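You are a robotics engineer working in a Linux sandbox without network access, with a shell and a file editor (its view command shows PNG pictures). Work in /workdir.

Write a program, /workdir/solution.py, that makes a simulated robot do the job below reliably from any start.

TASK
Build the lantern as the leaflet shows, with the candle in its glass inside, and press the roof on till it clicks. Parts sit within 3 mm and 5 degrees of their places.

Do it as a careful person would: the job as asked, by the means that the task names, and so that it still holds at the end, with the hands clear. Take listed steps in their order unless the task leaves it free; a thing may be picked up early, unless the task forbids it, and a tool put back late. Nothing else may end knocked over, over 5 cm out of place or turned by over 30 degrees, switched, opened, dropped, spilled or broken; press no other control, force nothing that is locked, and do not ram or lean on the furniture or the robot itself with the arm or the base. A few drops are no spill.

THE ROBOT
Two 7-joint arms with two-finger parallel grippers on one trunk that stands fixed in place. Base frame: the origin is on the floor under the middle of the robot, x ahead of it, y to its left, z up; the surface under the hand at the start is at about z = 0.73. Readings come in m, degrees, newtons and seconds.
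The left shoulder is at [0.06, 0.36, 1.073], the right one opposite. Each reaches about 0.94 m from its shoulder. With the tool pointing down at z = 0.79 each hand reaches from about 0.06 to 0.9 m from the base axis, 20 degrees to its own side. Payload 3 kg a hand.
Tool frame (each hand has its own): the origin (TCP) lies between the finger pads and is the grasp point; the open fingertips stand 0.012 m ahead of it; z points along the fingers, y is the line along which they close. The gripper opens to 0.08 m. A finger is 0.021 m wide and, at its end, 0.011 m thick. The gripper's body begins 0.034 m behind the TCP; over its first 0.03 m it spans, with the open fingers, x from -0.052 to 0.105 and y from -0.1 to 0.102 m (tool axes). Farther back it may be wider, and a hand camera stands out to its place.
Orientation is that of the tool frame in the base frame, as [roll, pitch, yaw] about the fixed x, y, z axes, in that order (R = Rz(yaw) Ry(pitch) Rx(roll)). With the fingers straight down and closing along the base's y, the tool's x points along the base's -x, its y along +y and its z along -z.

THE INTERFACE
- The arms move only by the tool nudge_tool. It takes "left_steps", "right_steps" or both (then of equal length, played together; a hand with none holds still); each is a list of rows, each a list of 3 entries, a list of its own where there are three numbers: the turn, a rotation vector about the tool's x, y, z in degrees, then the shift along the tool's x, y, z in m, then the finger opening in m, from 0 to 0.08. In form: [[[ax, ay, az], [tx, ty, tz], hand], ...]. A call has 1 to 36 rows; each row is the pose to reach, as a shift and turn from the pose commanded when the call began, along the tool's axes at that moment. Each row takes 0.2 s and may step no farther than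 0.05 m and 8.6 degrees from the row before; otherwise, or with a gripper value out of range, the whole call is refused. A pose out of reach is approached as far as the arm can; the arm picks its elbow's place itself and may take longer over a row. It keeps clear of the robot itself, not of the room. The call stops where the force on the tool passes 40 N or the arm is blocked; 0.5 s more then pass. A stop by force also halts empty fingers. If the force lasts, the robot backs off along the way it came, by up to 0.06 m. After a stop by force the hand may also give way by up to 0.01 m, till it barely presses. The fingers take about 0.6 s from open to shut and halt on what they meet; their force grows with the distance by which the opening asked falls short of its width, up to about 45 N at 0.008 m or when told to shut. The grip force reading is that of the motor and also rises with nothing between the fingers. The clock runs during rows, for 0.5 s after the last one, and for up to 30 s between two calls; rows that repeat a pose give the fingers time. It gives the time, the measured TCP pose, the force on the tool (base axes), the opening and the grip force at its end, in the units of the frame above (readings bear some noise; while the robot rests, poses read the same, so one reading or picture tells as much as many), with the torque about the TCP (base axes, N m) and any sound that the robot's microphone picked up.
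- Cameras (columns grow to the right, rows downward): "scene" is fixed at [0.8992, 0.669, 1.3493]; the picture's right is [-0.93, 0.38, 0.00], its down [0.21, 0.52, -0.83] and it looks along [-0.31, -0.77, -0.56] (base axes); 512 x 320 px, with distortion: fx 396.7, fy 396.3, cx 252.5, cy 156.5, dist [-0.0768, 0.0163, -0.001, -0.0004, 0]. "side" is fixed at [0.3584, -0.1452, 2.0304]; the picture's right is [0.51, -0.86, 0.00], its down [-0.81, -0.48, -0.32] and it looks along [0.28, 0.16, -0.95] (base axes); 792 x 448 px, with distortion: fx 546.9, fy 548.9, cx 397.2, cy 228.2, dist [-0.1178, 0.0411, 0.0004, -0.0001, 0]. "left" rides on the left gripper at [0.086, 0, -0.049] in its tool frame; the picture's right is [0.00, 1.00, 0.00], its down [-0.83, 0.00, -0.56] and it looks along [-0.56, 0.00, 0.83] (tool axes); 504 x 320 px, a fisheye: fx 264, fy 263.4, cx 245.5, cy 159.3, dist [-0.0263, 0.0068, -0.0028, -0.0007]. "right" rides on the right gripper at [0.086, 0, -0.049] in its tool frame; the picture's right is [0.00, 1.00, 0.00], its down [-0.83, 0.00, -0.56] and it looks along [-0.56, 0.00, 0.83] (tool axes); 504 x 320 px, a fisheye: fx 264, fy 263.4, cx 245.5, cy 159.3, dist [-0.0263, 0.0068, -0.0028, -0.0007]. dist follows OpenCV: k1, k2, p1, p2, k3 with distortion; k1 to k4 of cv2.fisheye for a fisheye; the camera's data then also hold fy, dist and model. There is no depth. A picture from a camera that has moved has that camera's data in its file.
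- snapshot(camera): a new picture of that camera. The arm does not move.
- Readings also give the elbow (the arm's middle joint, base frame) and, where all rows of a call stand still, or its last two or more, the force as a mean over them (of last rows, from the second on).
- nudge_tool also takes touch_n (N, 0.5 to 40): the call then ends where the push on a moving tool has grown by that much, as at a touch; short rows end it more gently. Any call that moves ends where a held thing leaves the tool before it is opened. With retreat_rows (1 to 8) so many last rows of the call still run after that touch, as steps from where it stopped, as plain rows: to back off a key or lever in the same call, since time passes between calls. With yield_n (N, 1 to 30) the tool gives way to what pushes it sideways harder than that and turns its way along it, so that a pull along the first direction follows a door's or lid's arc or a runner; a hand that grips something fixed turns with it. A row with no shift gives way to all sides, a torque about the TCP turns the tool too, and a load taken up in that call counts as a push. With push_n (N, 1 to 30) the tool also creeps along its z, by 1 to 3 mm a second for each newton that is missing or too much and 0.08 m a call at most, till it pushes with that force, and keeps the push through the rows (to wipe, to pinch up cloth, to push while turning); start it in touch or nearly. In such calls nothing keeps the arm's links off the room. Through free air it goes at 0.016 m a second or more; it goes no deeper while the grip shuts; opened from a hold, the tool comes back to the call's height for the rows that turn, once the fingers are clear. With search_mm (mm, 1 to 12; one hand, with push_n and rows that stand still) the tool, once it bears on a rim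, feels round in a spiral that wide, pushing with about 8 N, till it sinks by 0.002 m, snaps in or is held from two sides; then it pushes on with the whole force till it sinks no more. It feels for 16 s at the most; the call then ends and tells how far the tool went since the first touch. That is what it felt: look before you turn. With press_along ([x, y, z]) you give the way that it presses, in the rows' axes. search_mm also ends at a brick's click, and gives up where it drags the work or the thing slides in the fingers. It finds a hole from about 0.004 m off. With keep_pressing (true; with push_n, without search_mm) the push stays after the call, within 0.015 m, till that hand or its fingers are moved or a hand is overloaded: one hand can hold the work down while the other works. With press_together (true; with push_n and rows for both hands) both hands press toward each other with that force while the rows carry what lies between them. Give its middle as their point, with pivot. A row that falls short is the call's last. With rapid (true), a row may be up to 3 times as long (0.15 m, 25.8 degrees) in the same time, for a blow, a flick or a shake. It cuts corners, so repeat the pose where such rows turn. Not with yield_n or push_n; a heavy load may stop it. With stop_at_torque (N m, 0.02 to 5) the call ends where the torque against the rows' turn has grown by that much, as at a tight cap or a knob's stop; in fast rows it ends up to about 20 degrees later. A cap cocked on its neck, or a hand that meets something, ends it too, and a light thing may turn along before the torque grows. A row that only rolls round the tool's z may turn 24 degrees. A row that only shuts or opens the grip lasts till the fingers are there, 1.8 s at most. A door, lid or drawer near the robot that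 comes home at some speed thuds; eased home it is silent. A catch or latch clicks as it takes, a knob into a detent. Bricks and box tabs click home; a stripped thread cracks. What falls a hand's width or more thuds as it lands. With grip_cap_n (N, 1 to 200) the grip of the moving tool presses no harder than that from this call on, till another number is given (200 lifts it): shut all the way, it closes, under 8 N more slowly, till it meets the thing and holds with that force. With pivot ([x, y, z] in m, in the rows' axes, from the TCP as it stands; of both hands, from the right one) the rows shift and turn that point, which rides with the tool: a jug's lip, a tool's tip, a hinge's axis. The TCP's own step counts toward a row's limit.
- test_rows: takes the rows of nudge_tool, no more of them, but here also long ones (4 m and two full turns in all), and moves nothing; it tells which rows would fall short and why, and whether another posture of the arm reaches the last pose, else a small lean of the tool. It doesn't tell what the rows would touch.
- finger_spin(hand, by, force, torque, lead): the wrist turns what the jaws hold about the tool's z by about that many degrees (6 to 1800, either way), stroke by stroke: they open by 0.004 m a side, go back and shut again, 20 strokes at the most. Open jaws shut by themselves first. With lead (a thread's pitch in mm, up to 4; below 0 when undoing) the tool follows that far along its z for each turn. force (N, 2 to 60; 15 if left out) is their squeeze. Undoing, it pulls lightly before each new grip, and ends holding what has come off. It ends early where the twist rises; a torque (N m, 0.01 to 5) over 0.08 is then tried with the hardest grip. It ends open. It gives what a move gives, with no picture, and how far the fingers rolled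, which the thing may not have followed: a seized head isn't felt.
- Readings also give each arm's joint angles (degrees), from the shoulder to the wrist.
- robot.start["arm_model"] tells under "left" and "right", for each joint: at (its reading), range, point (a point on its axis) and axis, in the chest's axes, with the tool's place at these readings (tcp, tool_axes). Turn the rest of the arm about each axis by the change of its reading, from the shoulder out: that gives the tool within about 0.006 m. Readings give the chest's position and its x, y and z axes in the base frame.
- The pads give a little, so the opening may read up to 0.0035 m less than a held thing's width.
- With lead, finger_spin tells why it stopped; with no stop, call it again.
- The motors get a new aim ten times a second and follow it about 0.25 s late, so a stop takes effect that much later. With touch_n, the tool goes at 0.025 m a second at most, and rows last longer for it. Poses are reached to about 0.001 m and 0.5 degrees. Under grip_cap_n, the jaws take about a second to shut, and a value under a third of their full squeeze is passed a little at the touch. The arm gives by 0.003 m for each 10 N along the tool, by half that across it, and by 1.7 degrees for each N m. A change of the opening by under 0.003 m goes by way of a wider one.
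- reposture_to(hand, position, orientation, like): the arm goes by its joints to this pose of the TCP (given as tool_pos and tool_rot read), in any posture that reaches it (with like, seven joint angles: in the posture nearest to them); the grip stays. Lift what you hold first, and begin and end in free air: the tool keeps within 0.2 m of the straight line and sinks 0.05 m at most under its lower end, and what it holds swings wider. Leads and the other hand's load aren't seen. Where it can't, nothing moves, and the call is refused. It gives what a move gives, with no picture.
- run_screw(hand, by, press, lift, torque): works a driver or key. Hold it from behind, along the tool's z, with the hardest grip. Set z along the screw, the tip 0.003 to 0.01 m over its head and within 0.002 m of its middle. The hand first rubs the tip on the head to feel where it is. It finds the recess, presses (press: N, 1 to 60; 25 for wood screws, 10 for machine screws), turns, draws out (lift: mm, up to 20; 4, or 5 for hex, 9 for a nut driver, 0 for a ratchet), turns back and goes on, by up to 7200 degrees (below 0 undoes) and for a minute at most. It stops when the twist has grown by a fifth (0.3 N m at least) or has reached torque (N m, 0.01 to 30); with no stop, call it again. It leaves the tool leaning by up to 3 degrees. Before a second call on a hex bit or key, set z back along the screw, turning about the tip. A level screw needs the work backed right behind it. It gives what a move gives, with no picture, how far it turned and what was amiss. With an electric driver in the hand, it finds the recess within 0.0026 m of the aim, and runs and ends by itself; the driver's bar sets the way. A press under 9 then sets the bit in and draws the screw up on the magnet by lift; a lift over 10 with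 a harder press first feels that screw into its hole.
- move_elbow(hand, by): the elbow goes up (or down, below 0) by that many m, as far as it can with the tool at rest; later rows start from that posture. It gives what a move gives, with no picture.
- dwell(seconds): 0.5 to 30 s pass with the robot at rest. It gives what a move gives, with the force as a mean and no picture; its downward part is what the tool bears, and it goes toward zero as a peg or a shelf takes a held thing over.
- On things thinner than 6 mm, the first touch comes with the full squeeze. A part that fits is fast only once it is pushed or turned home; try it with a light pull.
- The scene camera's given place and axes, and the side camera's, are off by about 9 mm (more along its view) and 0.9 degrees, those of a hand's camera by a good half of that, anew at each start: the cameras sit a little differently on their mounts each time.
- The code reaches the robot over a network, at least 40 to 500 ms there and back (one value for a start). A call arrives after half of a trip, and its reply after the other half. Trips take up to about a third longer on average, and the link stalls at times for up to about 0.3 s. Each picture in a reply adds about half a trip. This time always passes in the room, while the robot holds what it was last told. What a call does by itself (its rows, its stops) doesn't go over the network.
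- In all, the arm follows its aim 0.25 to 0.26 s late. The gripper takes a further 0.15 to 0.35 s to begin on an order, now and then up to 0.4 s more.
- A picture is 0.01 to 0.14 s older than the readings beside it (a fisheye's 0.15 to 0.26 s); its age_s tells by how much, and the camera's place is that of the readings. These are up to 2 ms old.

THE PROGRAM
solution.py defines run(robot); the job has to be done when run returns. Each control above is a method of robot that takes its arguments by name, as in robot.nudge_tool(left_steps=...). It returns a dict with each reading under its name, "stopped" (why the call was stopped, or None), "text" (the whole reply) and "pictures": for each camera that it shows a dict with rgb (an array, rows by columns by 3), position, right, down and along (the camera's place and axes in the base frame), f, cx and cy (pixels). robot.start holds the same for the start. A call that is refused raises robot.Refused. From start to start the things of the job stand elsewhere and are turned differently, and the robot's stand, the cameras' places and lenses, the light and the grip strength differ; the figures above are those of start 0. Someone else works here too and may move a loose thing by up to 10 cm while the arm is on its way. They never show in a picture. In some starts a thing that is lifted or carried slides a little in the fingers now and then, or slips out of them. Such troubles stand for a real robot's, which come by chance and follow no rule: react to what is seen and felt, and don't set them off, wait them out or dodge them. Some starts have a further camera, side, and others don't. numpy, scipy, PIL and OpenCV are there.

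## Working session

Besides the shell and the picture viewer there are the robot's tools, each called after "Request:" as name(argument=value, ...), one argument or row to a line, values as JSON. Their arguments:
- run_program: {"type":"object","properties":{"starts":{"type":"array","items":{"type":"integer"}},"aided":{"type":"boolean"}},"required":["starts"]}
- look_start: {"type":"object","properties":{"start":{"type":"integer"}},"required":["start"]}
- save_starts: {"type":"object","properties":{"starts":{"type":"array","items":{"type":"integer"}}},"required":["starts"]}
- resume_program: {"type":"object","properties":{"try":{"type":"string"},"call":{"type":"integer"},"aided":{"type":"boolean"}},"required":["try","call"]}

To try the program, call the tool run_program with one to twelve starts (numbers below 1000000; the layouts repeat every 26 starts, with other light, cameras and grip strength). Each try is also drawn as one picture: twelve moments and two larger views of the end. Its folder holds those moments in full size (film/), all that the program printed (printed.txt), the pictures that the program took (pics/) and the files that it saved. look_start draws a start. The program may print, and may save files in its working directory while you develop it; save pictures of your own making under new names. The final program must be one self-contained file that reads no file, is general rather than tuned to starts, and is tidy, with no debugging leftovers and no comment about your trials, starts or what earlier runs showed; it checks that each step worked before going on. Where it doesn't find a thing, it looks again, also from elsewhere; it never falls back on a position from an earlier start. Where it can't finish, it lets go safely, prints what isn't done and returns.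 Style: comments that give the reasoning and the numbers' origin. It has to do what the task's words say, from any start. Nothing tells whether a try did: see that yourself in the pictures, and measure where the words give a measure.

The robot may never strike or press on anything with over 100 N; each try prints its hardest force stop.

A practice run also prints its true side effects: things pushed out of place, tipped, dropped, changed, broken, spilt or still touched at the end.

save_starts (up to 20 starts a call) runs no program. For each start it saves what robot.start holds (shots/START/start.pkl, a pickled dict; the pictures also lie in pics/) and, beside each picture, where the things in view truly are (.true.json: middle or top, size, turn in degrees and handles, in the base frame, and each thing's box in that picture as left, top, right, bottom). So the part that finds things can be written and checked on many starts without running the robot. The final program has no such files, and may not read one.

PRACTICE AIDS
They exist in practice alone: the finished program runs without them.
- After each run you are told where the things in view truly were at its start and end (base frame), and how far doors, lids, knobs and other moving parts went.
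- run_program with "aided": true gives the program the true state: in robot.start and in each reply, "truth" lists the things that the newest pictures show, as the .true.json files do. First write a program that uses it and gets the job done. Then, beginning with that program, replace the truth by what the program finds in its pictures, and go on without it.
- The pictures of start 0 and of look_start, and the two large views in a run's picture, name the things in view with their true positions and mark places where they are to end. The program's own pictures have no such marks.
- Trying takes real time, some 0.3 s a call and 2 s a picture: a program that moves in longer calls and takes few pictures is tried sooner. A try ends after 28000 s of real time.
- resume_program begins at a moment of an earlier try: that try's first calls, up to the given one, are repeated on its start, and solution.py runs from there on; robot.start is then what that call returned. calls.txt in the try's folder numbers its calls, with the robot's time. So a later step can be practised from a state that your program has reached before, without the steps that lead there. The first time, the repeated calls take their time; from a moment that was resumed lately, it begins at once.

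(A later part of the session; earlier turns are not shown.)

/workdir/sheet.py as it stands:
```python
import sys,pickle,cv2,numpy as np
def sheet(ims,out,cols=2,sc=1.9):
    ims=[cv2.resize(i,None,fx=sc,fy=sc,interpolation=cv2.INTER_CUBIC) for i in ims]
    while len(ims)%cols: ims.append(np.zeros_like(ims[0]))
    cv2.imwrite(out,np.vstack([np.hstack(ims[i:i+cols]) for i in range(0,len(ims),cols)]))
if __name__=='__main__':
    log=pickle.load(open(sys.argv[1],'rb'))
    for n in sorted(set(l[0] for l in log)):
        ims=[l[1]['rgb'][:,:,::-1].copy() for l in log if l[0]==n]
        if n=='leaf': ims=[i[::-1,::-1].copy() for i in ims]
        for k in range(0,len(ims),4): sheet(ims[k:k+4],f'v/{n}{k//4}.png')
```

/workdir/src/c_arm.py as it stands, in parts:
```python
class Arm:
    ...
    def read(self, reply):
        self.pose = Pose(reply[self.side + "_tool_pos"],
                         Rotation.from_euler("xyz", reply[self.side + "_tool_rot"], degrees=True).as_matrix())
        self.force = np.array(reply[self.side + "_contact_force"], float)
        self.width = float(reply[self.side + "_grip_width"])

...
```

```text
    r 358.1 [ 839.3 -309.6  794.2] F [-0.1 -0.4 -0.2] w 0.0399 0.0  
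    r 359.2 [ 837.9 -310.8  796.1] F [ 0.3 -0.9 -0.1] w 0.0399 0.2  
    r 360.2 [ 838.3 -312.   795.3] F [ 0.6 -0.7  0.1] w 0.0399 0.1  
    r 361.2 [ 838.7 -310.2  795.3] F [-1.1  0.3 -0.2] w 0.0399 0.0  
    r 362.3 [ 839.  -311.1  794.8] F [ 0.  -0.6  0.4] w 0.0399 0.0  
    r 363.3 [ 839.1 -310.9  795.1] F [-0.4 -0.2  0.3] w 0.0399 0.1  
    r 365.2 [ 839.  -310.9  794.9] F [-1.2  0.8 -0.2] w 0.0203 23.1  
  shot 69 roof gripped right 
    r 366.8 [ 838.6 -311.3  814.4] F [-0.2  0.4 -0.9] w 0.0203 23.1  roof[838,-311,789]y-92t0
    r 367.8 [ 838.9 -310.6  846.9] F [-0.3  0.2 -0.3] w 0.0203 22.7  roof[839,-311,822]y-92t0
    r 369.5 [ 837.9 -311.4  920.8] F [ 0.5 -0.3 -0.8] w 0.0203 23.0  roof[838,-311,896]y-92t0
  shot 70 roof lifted right 
    r 371.3 [ 758.5 -190.   920.5] F [ 0.6  0.1 -1. ] w 0.0203 22.8  roof[759,-190,895]y-92t0
    r 372.7 [678.5 -71.1 920.1] F [-0.3 -0.4 -2.3] w 0.0203 23.5  roof[678,-71,895]y-90t0
    r 373.8 [678.3 -70.5 909.5] F [-0.4 -1.  -2.3] w 0.0203 23.0  roof[678,-70,885]y-90t0
    r 374.8 [679.6 -70.2 909.9] F [ 0.8 -0.6 -1.7] w 0.0203 23.3  roof[680,-70,885]y-90t0
    r 376.1 [679.5 -70.  910.1] F [ 0.  -0.6 -1.8] w 0.0203 22.8  
  shot 71 roof above right 
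    l 379.3 [ 541.1   98.1 1008.7] F [-0.2 -0.1  0.4] w 0.0 16.5 ['left hand out of reach, approached as far as the arm can: row 10 (row 10: the arm would meet the other arm; short by 0.04 m and 6.0 degrees)'] 
  shot 72 roof observed left 
    r 382.0 [679.8 -70.2 889.8] F [-1.5 -0.9 -3.6] w 0.0203 23.1 ['heard: snap', "stopped in row 7 (right hand): the force on the tool changed by as much as was asked; the commanded pose now lies on the row's line, as far along as the tool got"] roof[680,-70,865]y-90t0
    r 383.5 [679.9 -70.3 889.8] F [-1.6 -1.4 -3.2] w 0.0203 23.0  pane[720,-70,795]y-90t0
  shot 73 roof down right 
  shot 74 roof down left 
    r 385.6 [680.5 -70.  891.2] F [ 0.3 -0.1  1. ] w 0.0326 0.0  
    r 387.2 [680.3 -70.1 951.1] F [ 0.3  0.7 -0.6] w 0.0326 0.0  
  shot 75 roof after right 
  shot 76 roof after left 
    l 390.9 [ 500.8  417.9 1000.6] F [ 0.4 -0.6  0.4] w 0.0 16.0  
    r 394.4 [ 498.3 -419.9  999.8] F [-0.3 -0.9 -0.6] w 0.0326 0.1

start 17: the program ran to its end; ended at 418 s after 274 calls; force stops 0; side effects: none; picture: runs/009_start17/film.png
truly, at the start (base frame, m): amber votive glass middle [0.812, -0.258, 0.759], turned -131.0 degrees; striped votive candle middle [0.659, -0.305, 0.77], turned 141.0 degrees; lantern pane middle [0.715, 0.267, 0.783], turned 0.0 degrees; lantern pane middle [0.715, 0.167, 0.783], turned 0.0 degrees; lantern pane middle [0.715, 0.217, 0.783], turned 0.0 degrees; lantern pane middle [0.715, 0.117, 0.783], turned 0.0 degrees; lantern roof middle [0.819, -0.087, 0.77], turned 174.0 degrees; lantern frame middle [0.68, -0.02, 0.79], turned -90.0 degrees
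truly, at the end (base frame, m): amber votive glass middle [0.68, -0.02, 0.771], turned -134.0 degrees; striped votive candle middle [0.68, -0.02, 0.787], turned 140.0 degrees; lantern pane middle [0.719, -0.021, 0.795], turned -90.0 degrees; lantern pane middle [0.68, -0.059, 0.795], turned 0.0 degrees; lantern pane middle [0.641, -0.02, 0.795], turned -90.0 degrees; lantern pane middle [0.681, 0.018, 0.795], turned 0.0 degrees; lantern roof middle [0.68, -0.02, 0.865], turned 180.0 degrees
F [ 0.8 -0.2  0.1] w 0.0142 0.0  
  shot 66 pane after left 
  shot 67 pane after right 
===== roof
plan right 9.0 10.0 15.0
    l 371.9 [500.  419.2 999.3] F [0.4 0.  0.2] w 0.0142 0.1  
    r 376.0 [818.5 -87.9 841. ] F [ 0.5  0.4 -1.6] w 0.0399 0.1  
  shot 68 roof hover right 
    r 377.6 [818.5 -87.6 816.5] F [-0.4  0.1  0.3] w 0.0399 0.1  
    r 378.8 [819.3 -87.2 815.3] F [-0.3  0.4 -0.3] w 0.0399 0.0  
    r 380.6 [819.6 -86.6 795.5] F [ 0.8 -0.3 -0.3] w 0.0399 0.0  
    r 381.8 [819.7 -88.  796.6] F [ 0.7 -0.1 -0.1] w 0.0399 0.1  
    r 383.0 [818.8 -87.1 795.4] F [ 0.3  0.  -1. ] w 0.0399 0.1  
    r 385.1 [818.7 -87.  795.4] F [0.3 0.3 0.6] w 0.0199 39.0  
  shot 69 roof gripped right 
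    r 387.2 [818.7 -87.3 815.3] F [-0.5 -0.5 -1.8] w 0.0199 39.3  roof[819,-88,790]y174t0
    r 388.4 [818.1 -87.6 845.6] F [ 0.   0.9 -0.6] w 0.0199 39.0  roof[818,-88,820]y174t0
    r 390.2 [818.6 -87.6 922.1] F [ 0.6 -0.1 -1.5] w 0.0199 39.0  roof[819,-88,897]y174t0
  shot 70 roof lifted right 
    r 392.0 [749.2 -53.4 921.2] F [-0.9  0.4 -0.6] w 0.0199 38.7  roof[750,-53,896]y174t0
    r 393.2 [680.  -20.1 921.3] F [ 0.2  0.2 -2. ] w 0.0199 38.7  roof[680,-20,896]y180t0
    r 394.4 [680.3 -20.  911.2] F [ 0.  -0.6 -0.8] w 0.0199 39.5  roof[681,-20,886]y179t0
    r 395.5 [680.3 -20.  910.9] F [ 0.   0.2 -0.7] w 0.0199 38.4  roof[681,-20,885]y179t0
    r 396.7 [680.3 -19.8 910.4] F [ 0.5 -0.5 -0.8] w 0.0199 39.2  
    r 398.1 [680.4 -19.8 910.4] F [-0.7  0.  -0.4] w 0.0199 39.1  
  shot 71 roof above right 
    l 401.4 [ 539.9  159.3 1008.7] F [0.4 0.1 0.5] w 0.0001 29.1 ['left hand out of reach, approached as far as the arm can: row 7 (row 7: the arm would meet the other arm; short by 0.004 m and 1.0 degrees)'] 
  shot 72 roof observed left 
    r 404.1 [680.  -20.2 890.5] F [ 0.5 -0.2 -0.8] w 0.0199 39.2 ['heard: snap', "stopped in row 7 (right hand): the force on the tool changed by as much as was asked; the commanded pose now lies on the row's line, as far along as the tool got"] roof[680,-20,865]y179t0
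    r 405.6 [680.  -20.2 890.5] F [-1.2 -0.2 -3.5] w 0.0199 38.9  
  shot 73 roof down right 
  shot 74 roof down left 
    r 408.3 [680.  -20.1 891.5] F [-0.3  0.1  0.2] w 0.0318 0.0  roof[680,-20,865]y180t0
    r 410.1 [680.5 -20.  951.1] F [0.  0.1 0.6] w 0.0318 0.1  
  shot 75 roof after right 
  shot 76 roof after left 
    l 414.1 [500.6 419.3 999.6] F [-0.3  0.   0.6] w 0.0001 29.6  
    r 417.9 [ 498.2 -418.9 1000. ] F [-0.9  0.1  0.2] w 0.0318 0.1

start 21: the program ran to its end; ended at 444 s after 302 calls; force stops 0; side effects: none; picture: runs/009_start21/film.png
truly, at the start (base frame, m): amber votive glass middle [0.728, -0.067, 0.759], turned -117.0 degrees; striped votive candle middle [0.725, -0.162, 0.77], turned 18.0 degrees; lantern pane middle [0.765, 0.317, 0.783], turned 0.0 degrees; lantern pane middle [0.765, 0.217, 0.783], turned 0.0 degrees; lantern pane middle [0.765, 0.267, 0.783], turned 0.0 degrees; lantern pane middle [0.765, 0.167, 0.783], turned 0.0 degrees; lantern roof middle [0.826, -0.232, 0.77], turned -74.0 degrees; lantern frame middle [0.73, 0.03, 0.79], turned -90.0 degrees; lantern board middle [0.785, 0.03, 0.743], turned -90.0 degrees
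truly, at the end (base frame, m): amber votive glass middle [0.73, 0.03, 0.771], turned 155.0 degrees; striped votive candle middle [0.73, 0.03, 0.787], turned 20.0 degrees; lantern pane middle [0.77, 0.029, 0.795], turned -90.0 degrees; lantern pane middle [0.73, -0.009, 0.795], turned 0.0 degrees; lantern pane middle [0.691, 0.031, 0.795], turned -90.0 degrees; lantern pane middle [0.729, 0.069, 0.795], turned 0.0 degrees; lantern roof middle [0.73, 0.03, 0.865], turned -90.0 degrees
 825.9 -232.1  796.8] F [0.4 0.2 0.3] w 0.0402 0.1  
    r 401.9 [ 825.9 -232.3  795.5] F [-0.1  0.4 -0.3] w 0.0402 0.1  
    r 403.0 [ 826.5 -232.1  794.7] F [ 0.5  1.  -0.5] w 0.0402 0.1  
    r 404.1 [ 825.4 -231.8  794.9] F [-0.5 -0.2 -0.9] w 0.0402 0.1  
    r 405.3 [ 826.1 -231.4  794.9] F [-0.2 -0.1 -1. ] w 0.0402 0.1  
    r 407.2 [ 826.1 -231.5  794.9] F [-1.1 -0.6  0.1] w 0.02 26.1  roof[826,-231,770]y-74t0
  shot 69 roof gripped right 
    r 409.1 [ 825.7 -231.6  815.2] F [-0.2 -0.3 -0.5] w 0.02 25.9  roof[826,-232,790]y-74t0
    r 410.2 [ 826.5 -231.6  845.2] F [-0.1  0.1 -1.3] w 0.02 26.2  roof[826,-232,820]y-74t0
    r 412.0 [ 824.9 -231.1  922.9] F [-0.5 -0.1 -1.7] w 0.02 26.2  roof[825,-231,898]y-74t0
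  shot 70 roof lifted right 
    r 413.9 [ 777.6 -101.   921.8] F [ 0.9  0.2 -1.1] w 0.02 26.3  roof[777,-101,897]y-74t0
    r 415.5 [728.5  27.  920.5] F [ 1.2 -0.7 -2. ] w 0.02 26.3  roof[728,27,896]y-90t1
    r 416.6 [727.8  28.3 911.9] F [ 0.3  0.6 -0.7] w 0.02 25.6  roof[728,28,887]y-90t0
    r 417.7 [729.4  29.5 910.4] F [ 0.2  0.7 -0.8] w 0.02 26.1  roof[730,29,886]y-90t0
    r 418.9 [730.   30.6 909.4] F [ 0.1  0.1 -1.5] w 0.02 26.1  roof[730,30,885]y-90t0
    r 420.0 [729.8  30.7 910.2] F [ 0.2 -0.3 -1.5] w 0.02 26.3  roof[730,31,885]y-90t0
    r 421.2 [730.8  29.5 910.8] F [-0.4  0.1 -1. ] w 0.02 25.9  roof[731,30,886]y-90t0
    r 422.3 [730.   30.5 910.3] F [ 0.2 -0.5 -1.4] w 0.02 26.2  
    r 423.6 [729.9  30.5 909.8] F [ 0.4 -0.1 -1.5] w 0.02 26.1  
  shot 71 roof above right 
    l 426.5 [ 589.7  185.3 1009.6] F [-0.3  0.8  0.2] w 0.0003 19.3 ['left hand out of reach, approached as far as the arm can: row 8 (row 8: the arm would meet the other arm; short by 0.024 m and 4.0 degrees)'] 
  shot 72 roof observed left 
    r 429.6 [730.2  29.9 890. ] F [ 0.1  0.1 -3.4] w 0.02 26.1 ['heard: snap', "stopped in row 7 (right hand): the force on the tool changed by as much as was asked; the commanded pose now lies on the row's line, as far along as the tool got"] pane[729,68,795]y0t0 roof[730,30,865]y-90t0
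    r 431.1 [730.2  29.9 890. ] F [-1.6 -1.2 -3.2] w 0.02 26.2  
  shot 73 roof down right 
  shot 74 roof down left 
    r 433.5 [730.1  30.  890.9] F [ 0.6  0.3 -0.3] w 0.0319 0.2  
    r 435.3 [730.1  29.5 950.1] F [-0.6  0.5 -0.1] w 0.0319 0.0  
  shot 75 roof after right 
  shot 76 roof after left 
    l 439.4 [501.1 417.7 999.1] F [-0.3 -0.4 -0.5] w 0.0003 19.0  
    r 443.5 [ 498.7 -420.9 1002. ] F [-0.2 -0.4  0.1] w 0.0319 0.0
```

```bash
cd /workdir; cat > ana1.py <<'E'
import re,sys,glob,numpy as np
for d in sorted(glob.glob(f'runs/{sys.argv[1]}_start*'),key=lambda s:int(s.split('start')[1])):
    L=open(d+'/printed.txt').read().split('\n'); print('##',d)
    cur=None; off=None
    for i,l in enumerate(L):
        if l.startswith('====='): cur=l.split()[1]; off=None; arm=None
        if l.startswith('plan'): arm=l.split()[1][0]
        if any(k in l for k in('MOVED','LOST','TIPPED','NO PLAN','thud')): print('  ',i,cur,l[:150])
        m=re.match(r'\s+([lr]) ([\d.]+) \[(.*?)\] F \[(.*?)\] w ([\d.]+) ([\d.]+)',l)
        if m and cur and m[1]==arm and float(m[6])>10 and float(m[5])>.001:
            p=np.array(m[3].split(),float)
            for t in re.finditer(cur+r'\[(.*?)\]y(-?\d+)t(\d+)',l):
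                c=np.array(t[1].split(','),float); o=c-p
                if np.linalg.norm(o)<50:
                    v=np.array([np.hypot(*o[:2]),o[2],float(t[3])])
                    if off is not None and (abs(v-off)>[1.6,1.6,1.5]).any(): print('   slide?',i,cur,'z',p[2],off.round(1),'->',v.round(1),'w',m[5])
                    off=v
E
python ana1.py 009
```

```text
## runs/009_start0
## runs/009_start3
   slide? 146 pane z 868.4 [  0.4 -34.1   0. ] -> [  0.7 -38.4   0. ] w 0.0023
   311 roof     r 397.3 [ 727.5 -257.6  919.7] F [-0.3 -0.1  0.9] w 0.0 24.7 ['heard: thud'] 
   313 roof LOST
## runs/009_start4
   slide? 172 pane z 939.1 [  0.6 -33.6   0. ] -> [  0.4 -37.1   0. ] w 0.0024
   slide? 205 pane z 936.7 [  0.2 -35.    0. ] -> [  0.9 -37.7   0. ] w 0.0023
   269 roof MOVED
## runs/009_start5
   slide? 111 pane z 937.3 [  0.5 -35.2   0. ] -> [  0.7 -42.3   0. ] w 0.0022
   slide? 149 pane z 937.5 [  0.1 -35.1   0. ] -> [  0.3 -37.5   0. ] w 0.0021
   slide? 248 roof z 919.0 [  0.3 -25.9   0. ] -> [  0.4 -28.    0. ] w 0.0199
## runs/009_start7
   slide? 123 pane z 936.0 [  1.1 -34.4   0. ] -> [  0.5 -38.    0. ] w 0.0021
   slide? 126 pane z 937.3 [  0.7 -38.9   0. ] -> [  0.7 -42.3   1. ] w 0.0021
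   slide? 154 pane z 937.9 [  0.7 -34.2   0. ] -> [  0.6 -36.9   0. ] w 0.002
   279 roof FRAME MOVED
## runs/009_start10
   89 candle LOST
## runs/009_start12
   slide? 231 pane z 868.9 [  0.3 -34.5   0. ] -> [  0.7 -40.9   0. ] w 0.002
## runs/009_start13
   slide? 128 pane z 937.9 [  0.1 -35.1   0. ] -> [  0.6 -36.9   0. ] w 0.0021
## runs/009_start14
   slide? 177 pane z 832.8 [  0.4 -34.6   0. ] -> [  0.5 -37.8   0. ] w 0.0022
   slide? 203 pane z 934.7 [  0.6 -34.5   0. ] -> [  0.4 -38.7   0. ] w 0.0022
   slide? 204 pane z 926.3 [  0.4 -38.7   0. ] -> [  0.3 -41.3   0. ] w 0.0021
   256 roof MOVED
## runs/009_start15
## runs/009_start17
   slide? 234 pane z 838.4 [  0.3 -34.6   0. ] -> [  0.9 -37.4   0. ] w 0.0021
## runs/009_start21
   slide? 136 pane z 936.3 [  0.4 -35.2   0. ] -> [  0.3 -37.3   0. ] w 0.0025
   slide? 215 pane z 936.8 [  0.5 -34.3   0. ] -> [  0.3 -38.8   0. ] w 0.0022
```

```bash
cd /workdir; c(){ sed -n "$2p" runs/009_start$1/printed.txt | cut -c1-210; echo ...; }; c 3 305,322; c 10 80,100; c 4 264,272; c 14 252,258; c 5 104,122; c 7 118,136
```

```text
    r 388.8 [ 728.6 -256.9  795.8] F [ 0.5  0.1 -0.3] w 0.0399 0.1  
    r 389.9 [ 728.5 -257.4  795.8] F [0.3 0.6 0.4] w 0.0399 0.1  
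    r 390.9 [ 727.7 -257.8  794.7] F [ 0.3 -0.2  0.5] w 0.0399 0.1  
    r 392.9 [ 727.6 -257.8  794.6] F [-0.3  1.  -0.8] w 0.0201 32.2  
  shot 69 roof gripped right 
    r 394.6 [ 728.3 -257.1  815.3] F [-0.2  0.2 -0.6] w 0.0201 31.6  roof[729,-257,791]y-111t0
    r 395.6 [ 728.3 -258.4  845.1] F [ 0.4  0.3 -0.6] w 0.0201 31.8  roof[729,-259,820]y-111t0
    r 397.3 [ 727.5 -257.6  919.7] F [-0.3 -0.1  0.9] w 0.0 24.7 ['heard: thud'] 
  shot 70 roof lifted right 
LOST
    r 399.9 [ 726.7 -257.4  970.7] F [ 0.5 -0.1  0.2] w 0.0599 0.0  
  shot 71 roof lost right 
plan right -16.0 0.0 5.0
    l 402.6 [ 504.8  423.3 1002. ] F [ 0.5 -0.3  0. ] w 0.014 0.0  
    r 405.3 [ 728.9 -255.   840.1] F [-0.3 -0.4  0.3] w 0.0403 0.0  
  shot 72 roof hover right 
    r 406.5 [ 729.4 -256.6  815.6] F [ 0.1 -0.5 -0.3] w 0.0403 0.1  
    r 407.5 [ 727.7 -257.6  815.6] F [0.  0.3 0.2] w 0.0403 0.0  
...
    r 121.2 [ 617.6 -245.7  795.1] F [0.6 0.3 0.2] w 0.0479 0.0  
    r 122.3 [ 617.7 -245.9  793.8] F [-0.5 -0.7 -0.2] w 0.0479 0.0  
    r 123.4 [ 617.7 -245.8  794. ] F [ 0.9  0.2 -0.3] w 0.0479 0.0  
    r 124.5 [ 616.9 -245.7  794.8] F [ 0.   0.  -0.5] w 0.0479 0.1  
    r 126.5 [ 617.  -245.8  794.8] F [-0.5  1.1 -0.8] w 0.0327 32.8  
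  shot 23 candle gripped right 
    r 128.2 [ 617.3 -246.1  814.9] F [ 0.6  0.2 -1.5] w 0.0328 33.3  candle[617,-246,790]y70t0
    r 129.3 [ 616.6 -244.3  845.8] F [ 0.2  0.3 -0.7] w 0.0156 0.0  candle[617,-254,772]y75t10
    r 130.3 [ 617.8 -245.1  870.3] F [-1.  -1.2  2. ] w 0.0 26.4 ['stopped in row 2 (right hand): the held thing left the tool; the commanded pose is now the measured one'] candle[617,-250,770]y76t0
  shot 24 candle lifted right 
LOST
    r 132.7 [ 617.3 -244.5  917.5] F [ 0.5 -0.2 -0.7] w 0.0601 0.0  
  shot 25 candle lost right 
plan right 1.0 0.0 -0.0
    l 134.9 [ 502.1  422.9 1001. ] F [-0.8  0.3  0. ] w 0.0 24.6  
    r 137.2 [ 616.4 -249.6  834.8] F [-0.4  0.5  0.8] w 0.0484 0.0  
  shot 26 candle hover right 
    r 138.6 [ 617.1 -249.   810.1] F [ 0.2  0.  -0.3] w 0.0484 0.0  
    r 139.7 [ 616.5 -250.4  813.2] F [-0.3 -0.4 -0.5] w 0.0484 0.1  
    r 140.8 [ 616.6 -250.3  814.7] F [ 0.3 -0.1 -0.1] w 0.0484 0.0  
    r 141.8 [ 616.6 -250.3  814.7] F [-0.3  0.8 -0.5] w 0.0484 0.0  
...
  shot 67 pane after right 
===== roof
plan right -1.0 5.0 30.0
    l 402.1 [499.7 419.6 998. ] F [-0.4 -0.1  0.4] w 0.0143 0.1  
    r 406.0 [ 851.3 -293.7  838.9] F [ 0.6 -0.2  0.5] w 0.04 0.1  roof[854,-213,770]y148t0
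  shot 68 roof hover right 
MOVED
plan right -2.0 10.0 30.0
    l 408.9 [499.7 419.6 998.1] F [0.6 0.6 0.2] w 0.0143 0.0  
...
===== roof
plan right 33.0 0.0 -0.0
    l 316.0 [499.3 417.4 998.5] F [-0.2 -0.3 -0.3] w 0.0144 0.1  
    r 319.8 [ 799.9 -345.2  839.5] F [ 0.  -0.1 -1. ] w 0.0403 0.0  roof[821,-276,770]y-146t0
  shot 68 roof hover right 
MOVED
plan right 34.0 0.0 -0.0
...
    l 172.0 [714.6 266.7 837.8] F [ 0.5  0.2 -0.1] w 0.0301 0.0  
    l 173.9 [714.7 266.8 817.3] F [-0.4  0.8 -0.1] w 0.0301 0.1  
    l 175.2 [715.4 265.6 818.2] F [-0.1 -0.1  0.1] w 0.0301 0.0  
    l 176.4 [714.8 266.8 818.2] F [-0.2 -0.3 -0.3] w 0.0301 0.0  
    l 178.5 [714.7 266.4 818.2] F [-0.6 -2.3 -0.4] w 0.0022 30.0  pane[715,266,783]y0t1
  shot 33 pane gripped left 
    l 180.8 [714.1 266.9 838. ] F [ 0.3 -0.3 -0.1] w 0.0022 29.3  pane[715,267,803]y0t0
    l 182.1 [715.  267.5 868.2] F [-0.6 -0.2 -0.5] w 0.0022 29.9  pane[715,268,833]y0t0
    l 184.0 [714.3 267.  937.3] F [-0.6  0.2 -0.4] w 0.0022 30.5  pane[715,267,895]y0t0
  shot 34 pane lifted left 
    l 186.2 [717.5 125.1 936.7] F [ 0.9  0.8 -0.5] w 0.0022 29.9  pane[718,125,894]y0t0
    l 189.5 [719.2 -20.2 937.2] F [-0.5  0.3 -1. ] w 0.0022 30.3  pane[719,-20,895]y-90t0
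    l 190.7 [719.2 -20.2 927.5] F [ 0.4 -1.   0.2] w 0.0022 29.7  pane[719,-20,885]y-90t0
    l 192.2 [719.1 -20.2 927.4] F [ 0.2 -0.1 -1.1] w 0.0022 30.2  
  shot 35 pane above left 
    r 196.6 [ 547.  -148.8 1009.8] F [ 0.3  0.1 -0.2] w 0.0 23.2  pane[719,-21,885]y-90t0
  shot 36 pane observed right 
    l 203.0 [718.9 -20.4 838.2] F [0.4 0.7 0.1] w 0.0022 30.5 ["stopped in row 25 (left hand): the force on the tool changed by as much as was asked; the commanded pose now lies on the row's line, as far along 
    l 204.7 [718.9 -20.4 838.2] F [-0.3  0.8  0.2] w 0.0022 30.1  
...
    l 175.8 [714.4 316.3 817.7] F [ 0.3 -0.8 -0.1] w 0.0301 0.1  
    l 176.9 [715.4 316.4 817.7] F [ 0.3 -0.3  0.6] w 0.0301 0.1  
    l 178.9 [715.4 316.1 817.8] F [0.3 0.6 0.6] w 0.0021 41.1  pane[715,316,783]y0t0
  shot 33 pane gripped left 
    l 180.8 [715.5 317.2 837.7] F [0.3 1.  0.1] w 0.0021 41.3  pane[715,317,803]y0t0
    l 182.0 [715.1 316.3 867.4] F [-0.5 -0.3  0.2] w 0.0021 40.9  pane[714,316,833]y0t0
    l 183.8 [714.2 318.5 936. ] F [ 1.   0.6 -0.7] w 0.0021 40.9  pane[714,318,898]y0t0
  shot 34 pane lifted left 
    l 185.8 [716.7 174.  938.9] F [ 0.5  0.1 -0.4] w 0.0021 40.7  pane[716,174,900]y0t0
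    l 188.9 [720.4  29.4 937.3] F [ 0.5  1.3 -1.1] w 0.0021 40.6  pane[720,30,895]y-90t1
    l 190.1 [719.6  29.5 927.5] F [-0.7  0.   0.2] w 0.0021 41.0  pane[720,29,885]y-90t1
    l 191.3 [719.3  30.1 927.6] F [ 0.7  0.  -1. ] w 0.0021 41.2  pane[719,30,885]y-90t0
    l 192.7 [719.2  30.  927.5] F [-0.4  0.7 -0.3] w 0.0021 41.2  
  shot 35 pane above left 
    r 196.9 [ 550.5 -101.1 1008.2] F [-0.2  0.2  0.3] w 0.0002 31.8  
  shot 36 pane observed right 
    l 203.1 [719.4  29.8 837.9] F [ 0.3 -1.   1.3] w 0.0021 41.5 ["stopped in row 25 (left hand): the force on the tool changed by as much as was asked; the commanded pose now lies on the row's line, as far alo
    l 204.7 [719.3  29.8 837.9] F [-0.4 -0.2  0.2] w 0.0021 41.0  
  shot 37 pane down left 
...
```

```bash
cd /workdir; grep -n "frame\[" runs/009_start7/printed.txt | cut -c1-330 | sed 's/stopped in row.*got//' | head -8; echo; for s in 0 3 4 5 7 10 12 13 14 15 17 21; do echo "# $s"; grep -B1 -E "shot .* (glass|candle) down" runs/009_start$s/printed.txt | grep -E "^    [lr]" | cut -c1-120; done; sed -n 38,78p runs/009_start13/printed.txt | cut -c1-150 | sed 's/stopped in row.*/STOP/'
```

```text
1:glass[651,-226,759]y146t0 candle[778,-196,770]y135t0 pane[715,317,783]y0t2 pane[715,217,783]y0t2 pane[715,267,783]y0t2 pane[715,167,783]y0t2 roof[837,2,770]y-9t0 frame[680,30,790]y-90t0 board[735,30,743]y-90t0
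258:    l 370.3 [838.    1.4 818.8] F [11.3 -0.8 12.2] w 0.0401 0.0  glass[679,30,772]y142t1 candle[678,30,787]y143t1 pane[717,30,797]y-90t2 pane[678,-9,796]y0t1 pane[640,29,796]y-90t1 pane[678,69,796]y0t1 frame[678,30,791]y-90t1
259:    l 372.6 [841.    1.4 782.3] F [ 0.5 -0.4 -0.3] w 0.0396 0.0 [""] glass[671,31,771]y143t0 candle[671,31,787]y144t0 pane[710,32,795]y-88t0 pane[673,-8,795]y2t0 pane

# 0
    l 104.3 [679.8 -20.4 808.5] F [-0.5  0.6 -0.6] w 0.0421 25.8  
    r 155.1 [678.6 -20.6 813.3] F [-0.1 -0.8 -1.4] w 0.0326 44.7  
# 3
    l 108.6 [680.3 -20.6 808.6] F [-0.1  0.9 -1.2] w 0.0428 23.0  glass[681,-21,784]y-65t0
    r 163.8 [679.6 -19.5 811.4] F [-0.4 -1.  -0.2] w 0.0329 32.1  
# 4
    r 109.0 [730.2 -69.  808.6] F [-0.4 -0.5 -1.3] w 0.0423 22.8  glass[731,-69,784]y-110t0
    r 163.1 [729.  -69.6 811.2] F [ 0.5 -0.7 -0.1] w 0.0325 22.4  
# 5
    r 105.7 [679.8 -19.6 807.6] F [ 0.1  0.4 -0.5] w 0.0427 23.2  
    r 155.3 [679.7 -19.7 811.9] F [-0.3  0.4 -0.5] w 0.0328 30.0  
# 7
    r 107.4 [680.   30.4 807.1] F [-0.2 -0.1 -0.3] w 0.0425 23.1  
    r 152.8 [680.   30.1 812.5] F [-0.6  0.7  0.3] w 0.0325 40.5  
# 10
    r 103.5 [678.9 -20.9 809.2] F [-0.6  0.  -0.4] w 0.043 22.8  
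    r 184.5 [680.4 -20.  811.4] F [-0.4  0.3 -1. ] w 0.0329 32.7  
# 12
    r 102.4 [680.4 -19.7 808. ] F [-0.5 -0.7 -0.4] w 0.0424 23.1  
    r 151.9 [680.2 -19.7 811.6] F [-1.2  0.2 -0.3] w 0.0323 41.0  
# 13
    r 101.6 [680.4  30.  808.1] F [-1.2  0.5 -0.3] w 0.0426 23.1  glass[681,30,784]y21t0
    l 162.6 [681.   30.1 812.8] F [0.5 0.5 2.6] w 0.0329 41.3  
# 14
    r 90.1 [680.2 -69.3 808.2] F [-0.9  0.  -0.1] w 0.0431 22.1  
    r 132.4 [679.3 -69.7 811.5] F [-0.9  0.5 -0.1] w 0.0328 29.2  
# 15
    r 104.9 [679.8 -70.1 808.1] F [ 0.6  0.2 -0.8] w 0.0419 22.9  
    r 152.9 [680.1 -71.2 812.1] F [-0.3  0.  -1.2] w 0.0331 23.0  
# 17
    r 111.0 [680.  -20.1 808.9] F [-0.1  0.1 -0.6] w 0.0418 21.2  
    r 161.5 [679.9 -20.4 811.5] F [ 0.4 -0.6  0.8] w 0.0325 39.0  
# 21
    r 107.9 [729.4  29.3 808.9] F [-0.7 -0.3  0.1] w 0.0427 25.9  
    r 164.7 [730.5  30.1 811.3] F [0.1 0.3 0.4] w 0.0328 26.3  
    r 68.1 [ 634.1 -218.1  802.9] F [ 0.7 -0.2 -0.3] w 0.0582 0.1  
    r 69.8 [ 633.9 -217.9  784.2] F [-0.5  0.   0.4] w 0.0582 0.1  
    r 71.0 [ 633.9 -217.8  782.6] F [-0.4 -0.9  0.6] w 0.0582 0.1  
    r 73.5 [ 633.9 -217.7  782.6] F [-0.3  0.2 -0.4] w 0.0426 22.8  
  shot 13 glass gripped right 
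    r 75.5 [ 633.2 -218.4  803.3] F [ 0.1 -0.2 -0.4] w 0.0426 22.9  glass[634,-218,780]y18t0
    r 76.7 [ 634.1 -218.6  833.4] F [0.1 0.4 0.1] w 0.0426 22.5  glass[634,-219,810]y18t0
    r 78.4 [ 633.5 -217.8  907.8] F [ 0.1  0.1 -0.6] w 0.0426 22.8  glass[634,-218,884]y18t0
  shot 14 glass lifted right 
    r 80.9 [656.9 -96.1 908.6] F [-0.4  0.4  0.2] w 0.0426 22.5  glass[657,-96,885]y18t0
    r 82.2 [679.1  28.4 908.8] F [-0.1 -0.6 -0.5] w 0.0426 22.6  glass[679,28,885]y20t0
    r 84.2 [679.7  29.7 898.2] F [ 0.6 -0.2  0. ] w 0.0426 23.1  glass[680,30,874]y20t0
    r 85.5 [679.7  29.7 898.3] F [ 0.7 -0.3 -0.4] w 0.0426 23.4  
  shot 15 glass above right 
    l 89.1 [ 542.8  196.5 1007.8] F [-0.2  0.6  0. ] w 0.0 31.6 ['left hand out of reach, approached as far as the arm can: row 8 (row 8: the arm woul
  shot 16 glass observed left 
    r 93.0 [678.9  30.  837.3] F [ 0.1 -1.1 -1.2] w 0.0426 23.2  glass[679,30,814]y20t0
    r 94.1 [678.9  30.  837.6] F [-0.6  0.2 -0.8] w 0.0426 22.7  
    r 95.2 [679.7  30.  837.8] F [-0.2  1.1 -0.1] w 0.0426 23.2  glass[680,30,814]y21t0
    r 96.6 [679.7  30.  838. ] F [-0.4  0.2 -1.2] w 0.0426 22.7  
  shot 17 glass low right 
    r 100.0 [680.4  30.  808.4] F [-0.2  0.8 -0.9] w 0.0426 23.6  glass[681,30,785]y21t0
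    r 101.6 [680.4  30.  808.1] F [-1.2  0.5 -0.3] w 0.0426 23.1  glass[681,30,784]y21t0
  shot 18 glass down right 
  shot 19 glass down left 
    r 104.0 [680.4  30.  808.2] F [0.2 0.  0.7] w 0.0546 0.0  glass[681,30,771]y21t0
    r 106.0 [681.   30.4 899.3] F [ 0.7 -0.4  0.4] w 0.0546 0.1  
  shot 20 glass after right 
  shot 21 glass after left 
===== candle
plan left 14.0 0.0 -0.0
    r 110.8 [ 500.5 -420.7  999.8] F [ 0.2 -0.4 -0.5] w 0.0546 0.1  
    l 115.0 [591.2 -28.2 839.2] F [-1.1  1.   0.1] w 0.048 0.1  
  shot 22 candle hover left 
    l 116.5 [590.8 -27.5 815.9] F [-0.6 -0.1  0.5] w 0.048 0.1  
    l 117.6 [591.3 -28.4 815. ] F [-0.6 -0.1  0. ] w 0.048 0.0  
    l 118.7 [592.3 -27.2 814.4] F [ 0.7 -0.1 -0.2] w 0.048 0.0  
    l 119.9 [592.2 -27.4 814.2] F [0.3 0.8 0. ] w 0.048 0.1  
    l 121.0 [592.2 -27.8 814.3] F [-0.3 -0.6 -0.2] w 0.048 0.0  
    l 122.9 [592.2 -28.6 795.7] F [-0.3  0.6  0.3] w 0.048 0.0 ["STOP
    l 124.0 [591.2 -27.  795.7] F [-0.1 -1.3  2.3] w 0.048 0.1  
```

```bash
cd /workdir; cat > vw.py <<'E'
import sys,pickle,cv2,numpy as np
from sheet import sheet
# usage: vw.py out cols scale run:start:idx,idx ...
ims=[]
for spec in sys.argv[4:]:
    r,s,I=spec.split(':'); log=pickle.load(open(f'runs/{r}_start{s}/log.pkl','rb'))
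    for i in I.split(','):
        for k in ([int(i)] if i.lstrip('-').isdigit() else [k for k,l in enumerate(log) if l['tag']==i.replace('_',' ')]):
            im=log[k]['pic']['rgb'][:,:,::-1].copy(); cv2.putText(im,f"{s}:{k} {log[k]['tag']}",(40,14),0,.45,(0,255,255),1); ims.append(im)
sheet(ims,f'v/{sys.argv[1]}.png',int(sys.argv[2]),float(sys.argv[3]))
E
python vw.py a 4 1 009:0:0,1,2,3 009:13:0,1,2,3 009:4:4,6,9,11 009:5:pane_observed 009:7:16,26,72,76
```

```text
(no output)
```

View /workdir/v/a.png

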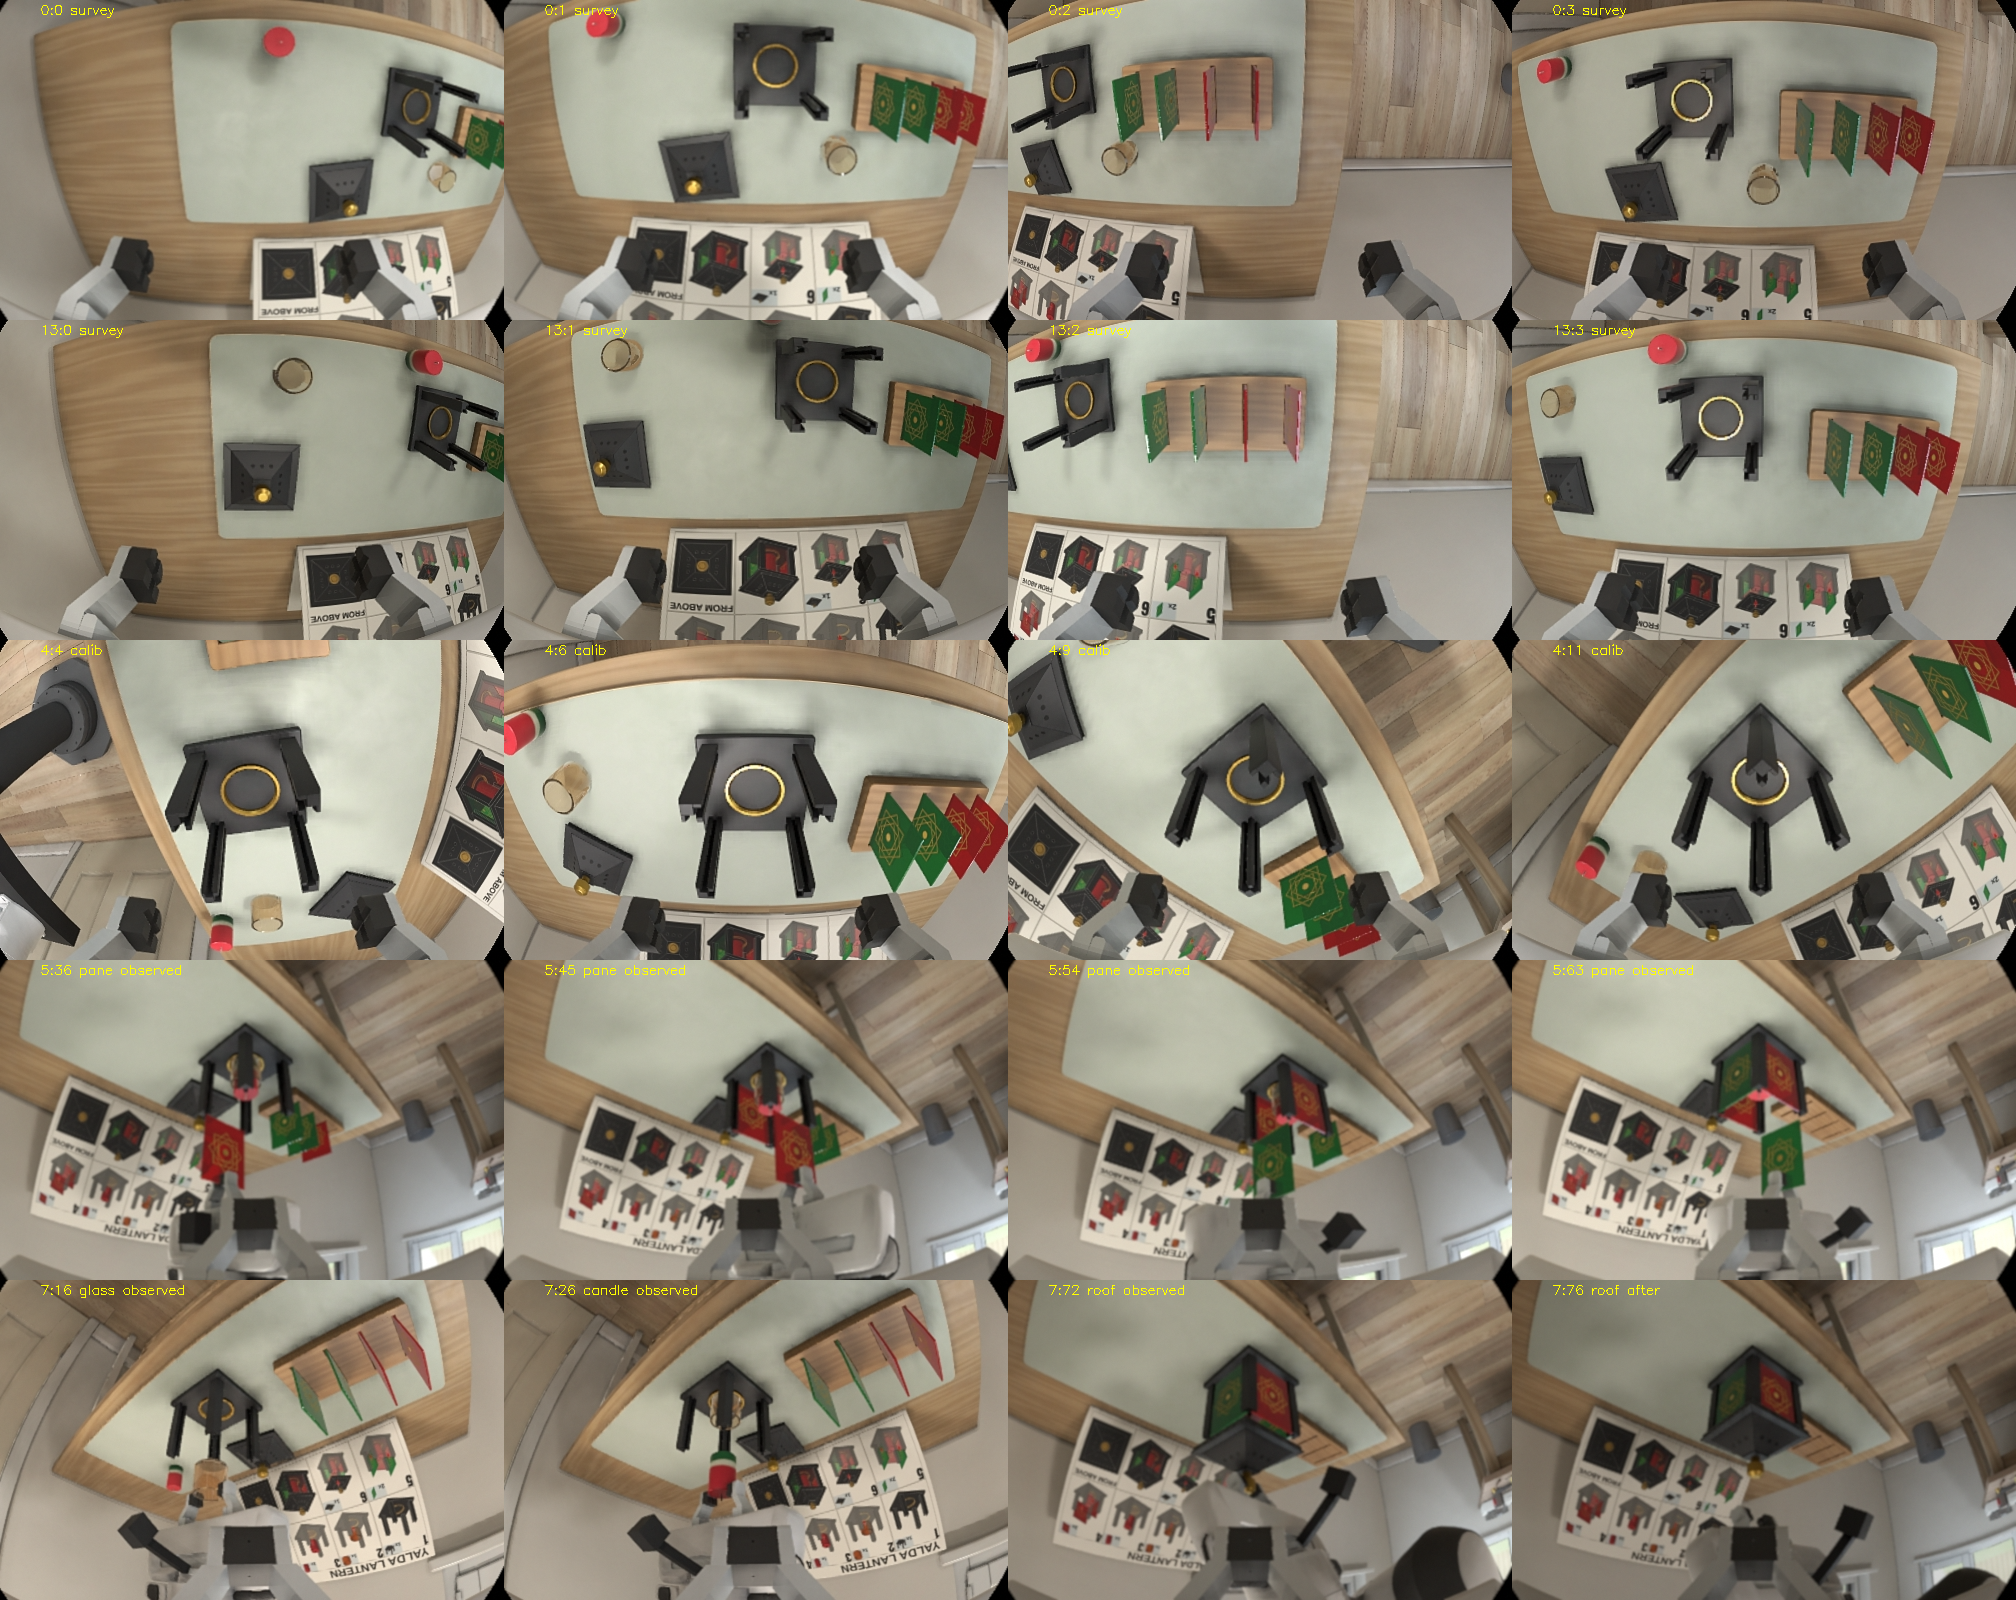

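```bash
cd /workdir; cat > vw2.py <<'E'
import sys,pickle,cv2,numpy as np
from sheet import sheet
# usage: vw2.py out cols scale x0,y0,x1,y1 run:start:idx...
ims=[]; x0,y0,x1,y1=map(int,sys.argv[4].split(','))
for spec in sys.argv[5:]:
    r,S,I=spec.split(':')
    for s in S.split(','):
      log=pickle.load(open(f'runs/{r}_start{s}/log.pkl','rb'))
      for i in I.split(','):
        for k in ([int(i)] if i.lstrip('-').isdigit() else [k for k,l in enumerate(log) if l['tag']==i.replace('_',' ')][:1]):
            im=log[k]['pic']['rgb'][y0:y1,x0:x1,::-1].copy(); cv2.putText(im,f"{s}:{k}",(2,10),0,.35,(0,255,255),1); ims.append(im)
sheet(ims,f'v/{sys.argv[1]}.png',int(sys.argv[2]),float(sys.argv[3]))
E
python vw2.py a 5 2 150,70,350,320 009:0,5,14:glass_hover,glass_gripped,glass_lifted,glass_above,glass_after
```

```text
(no output)
```

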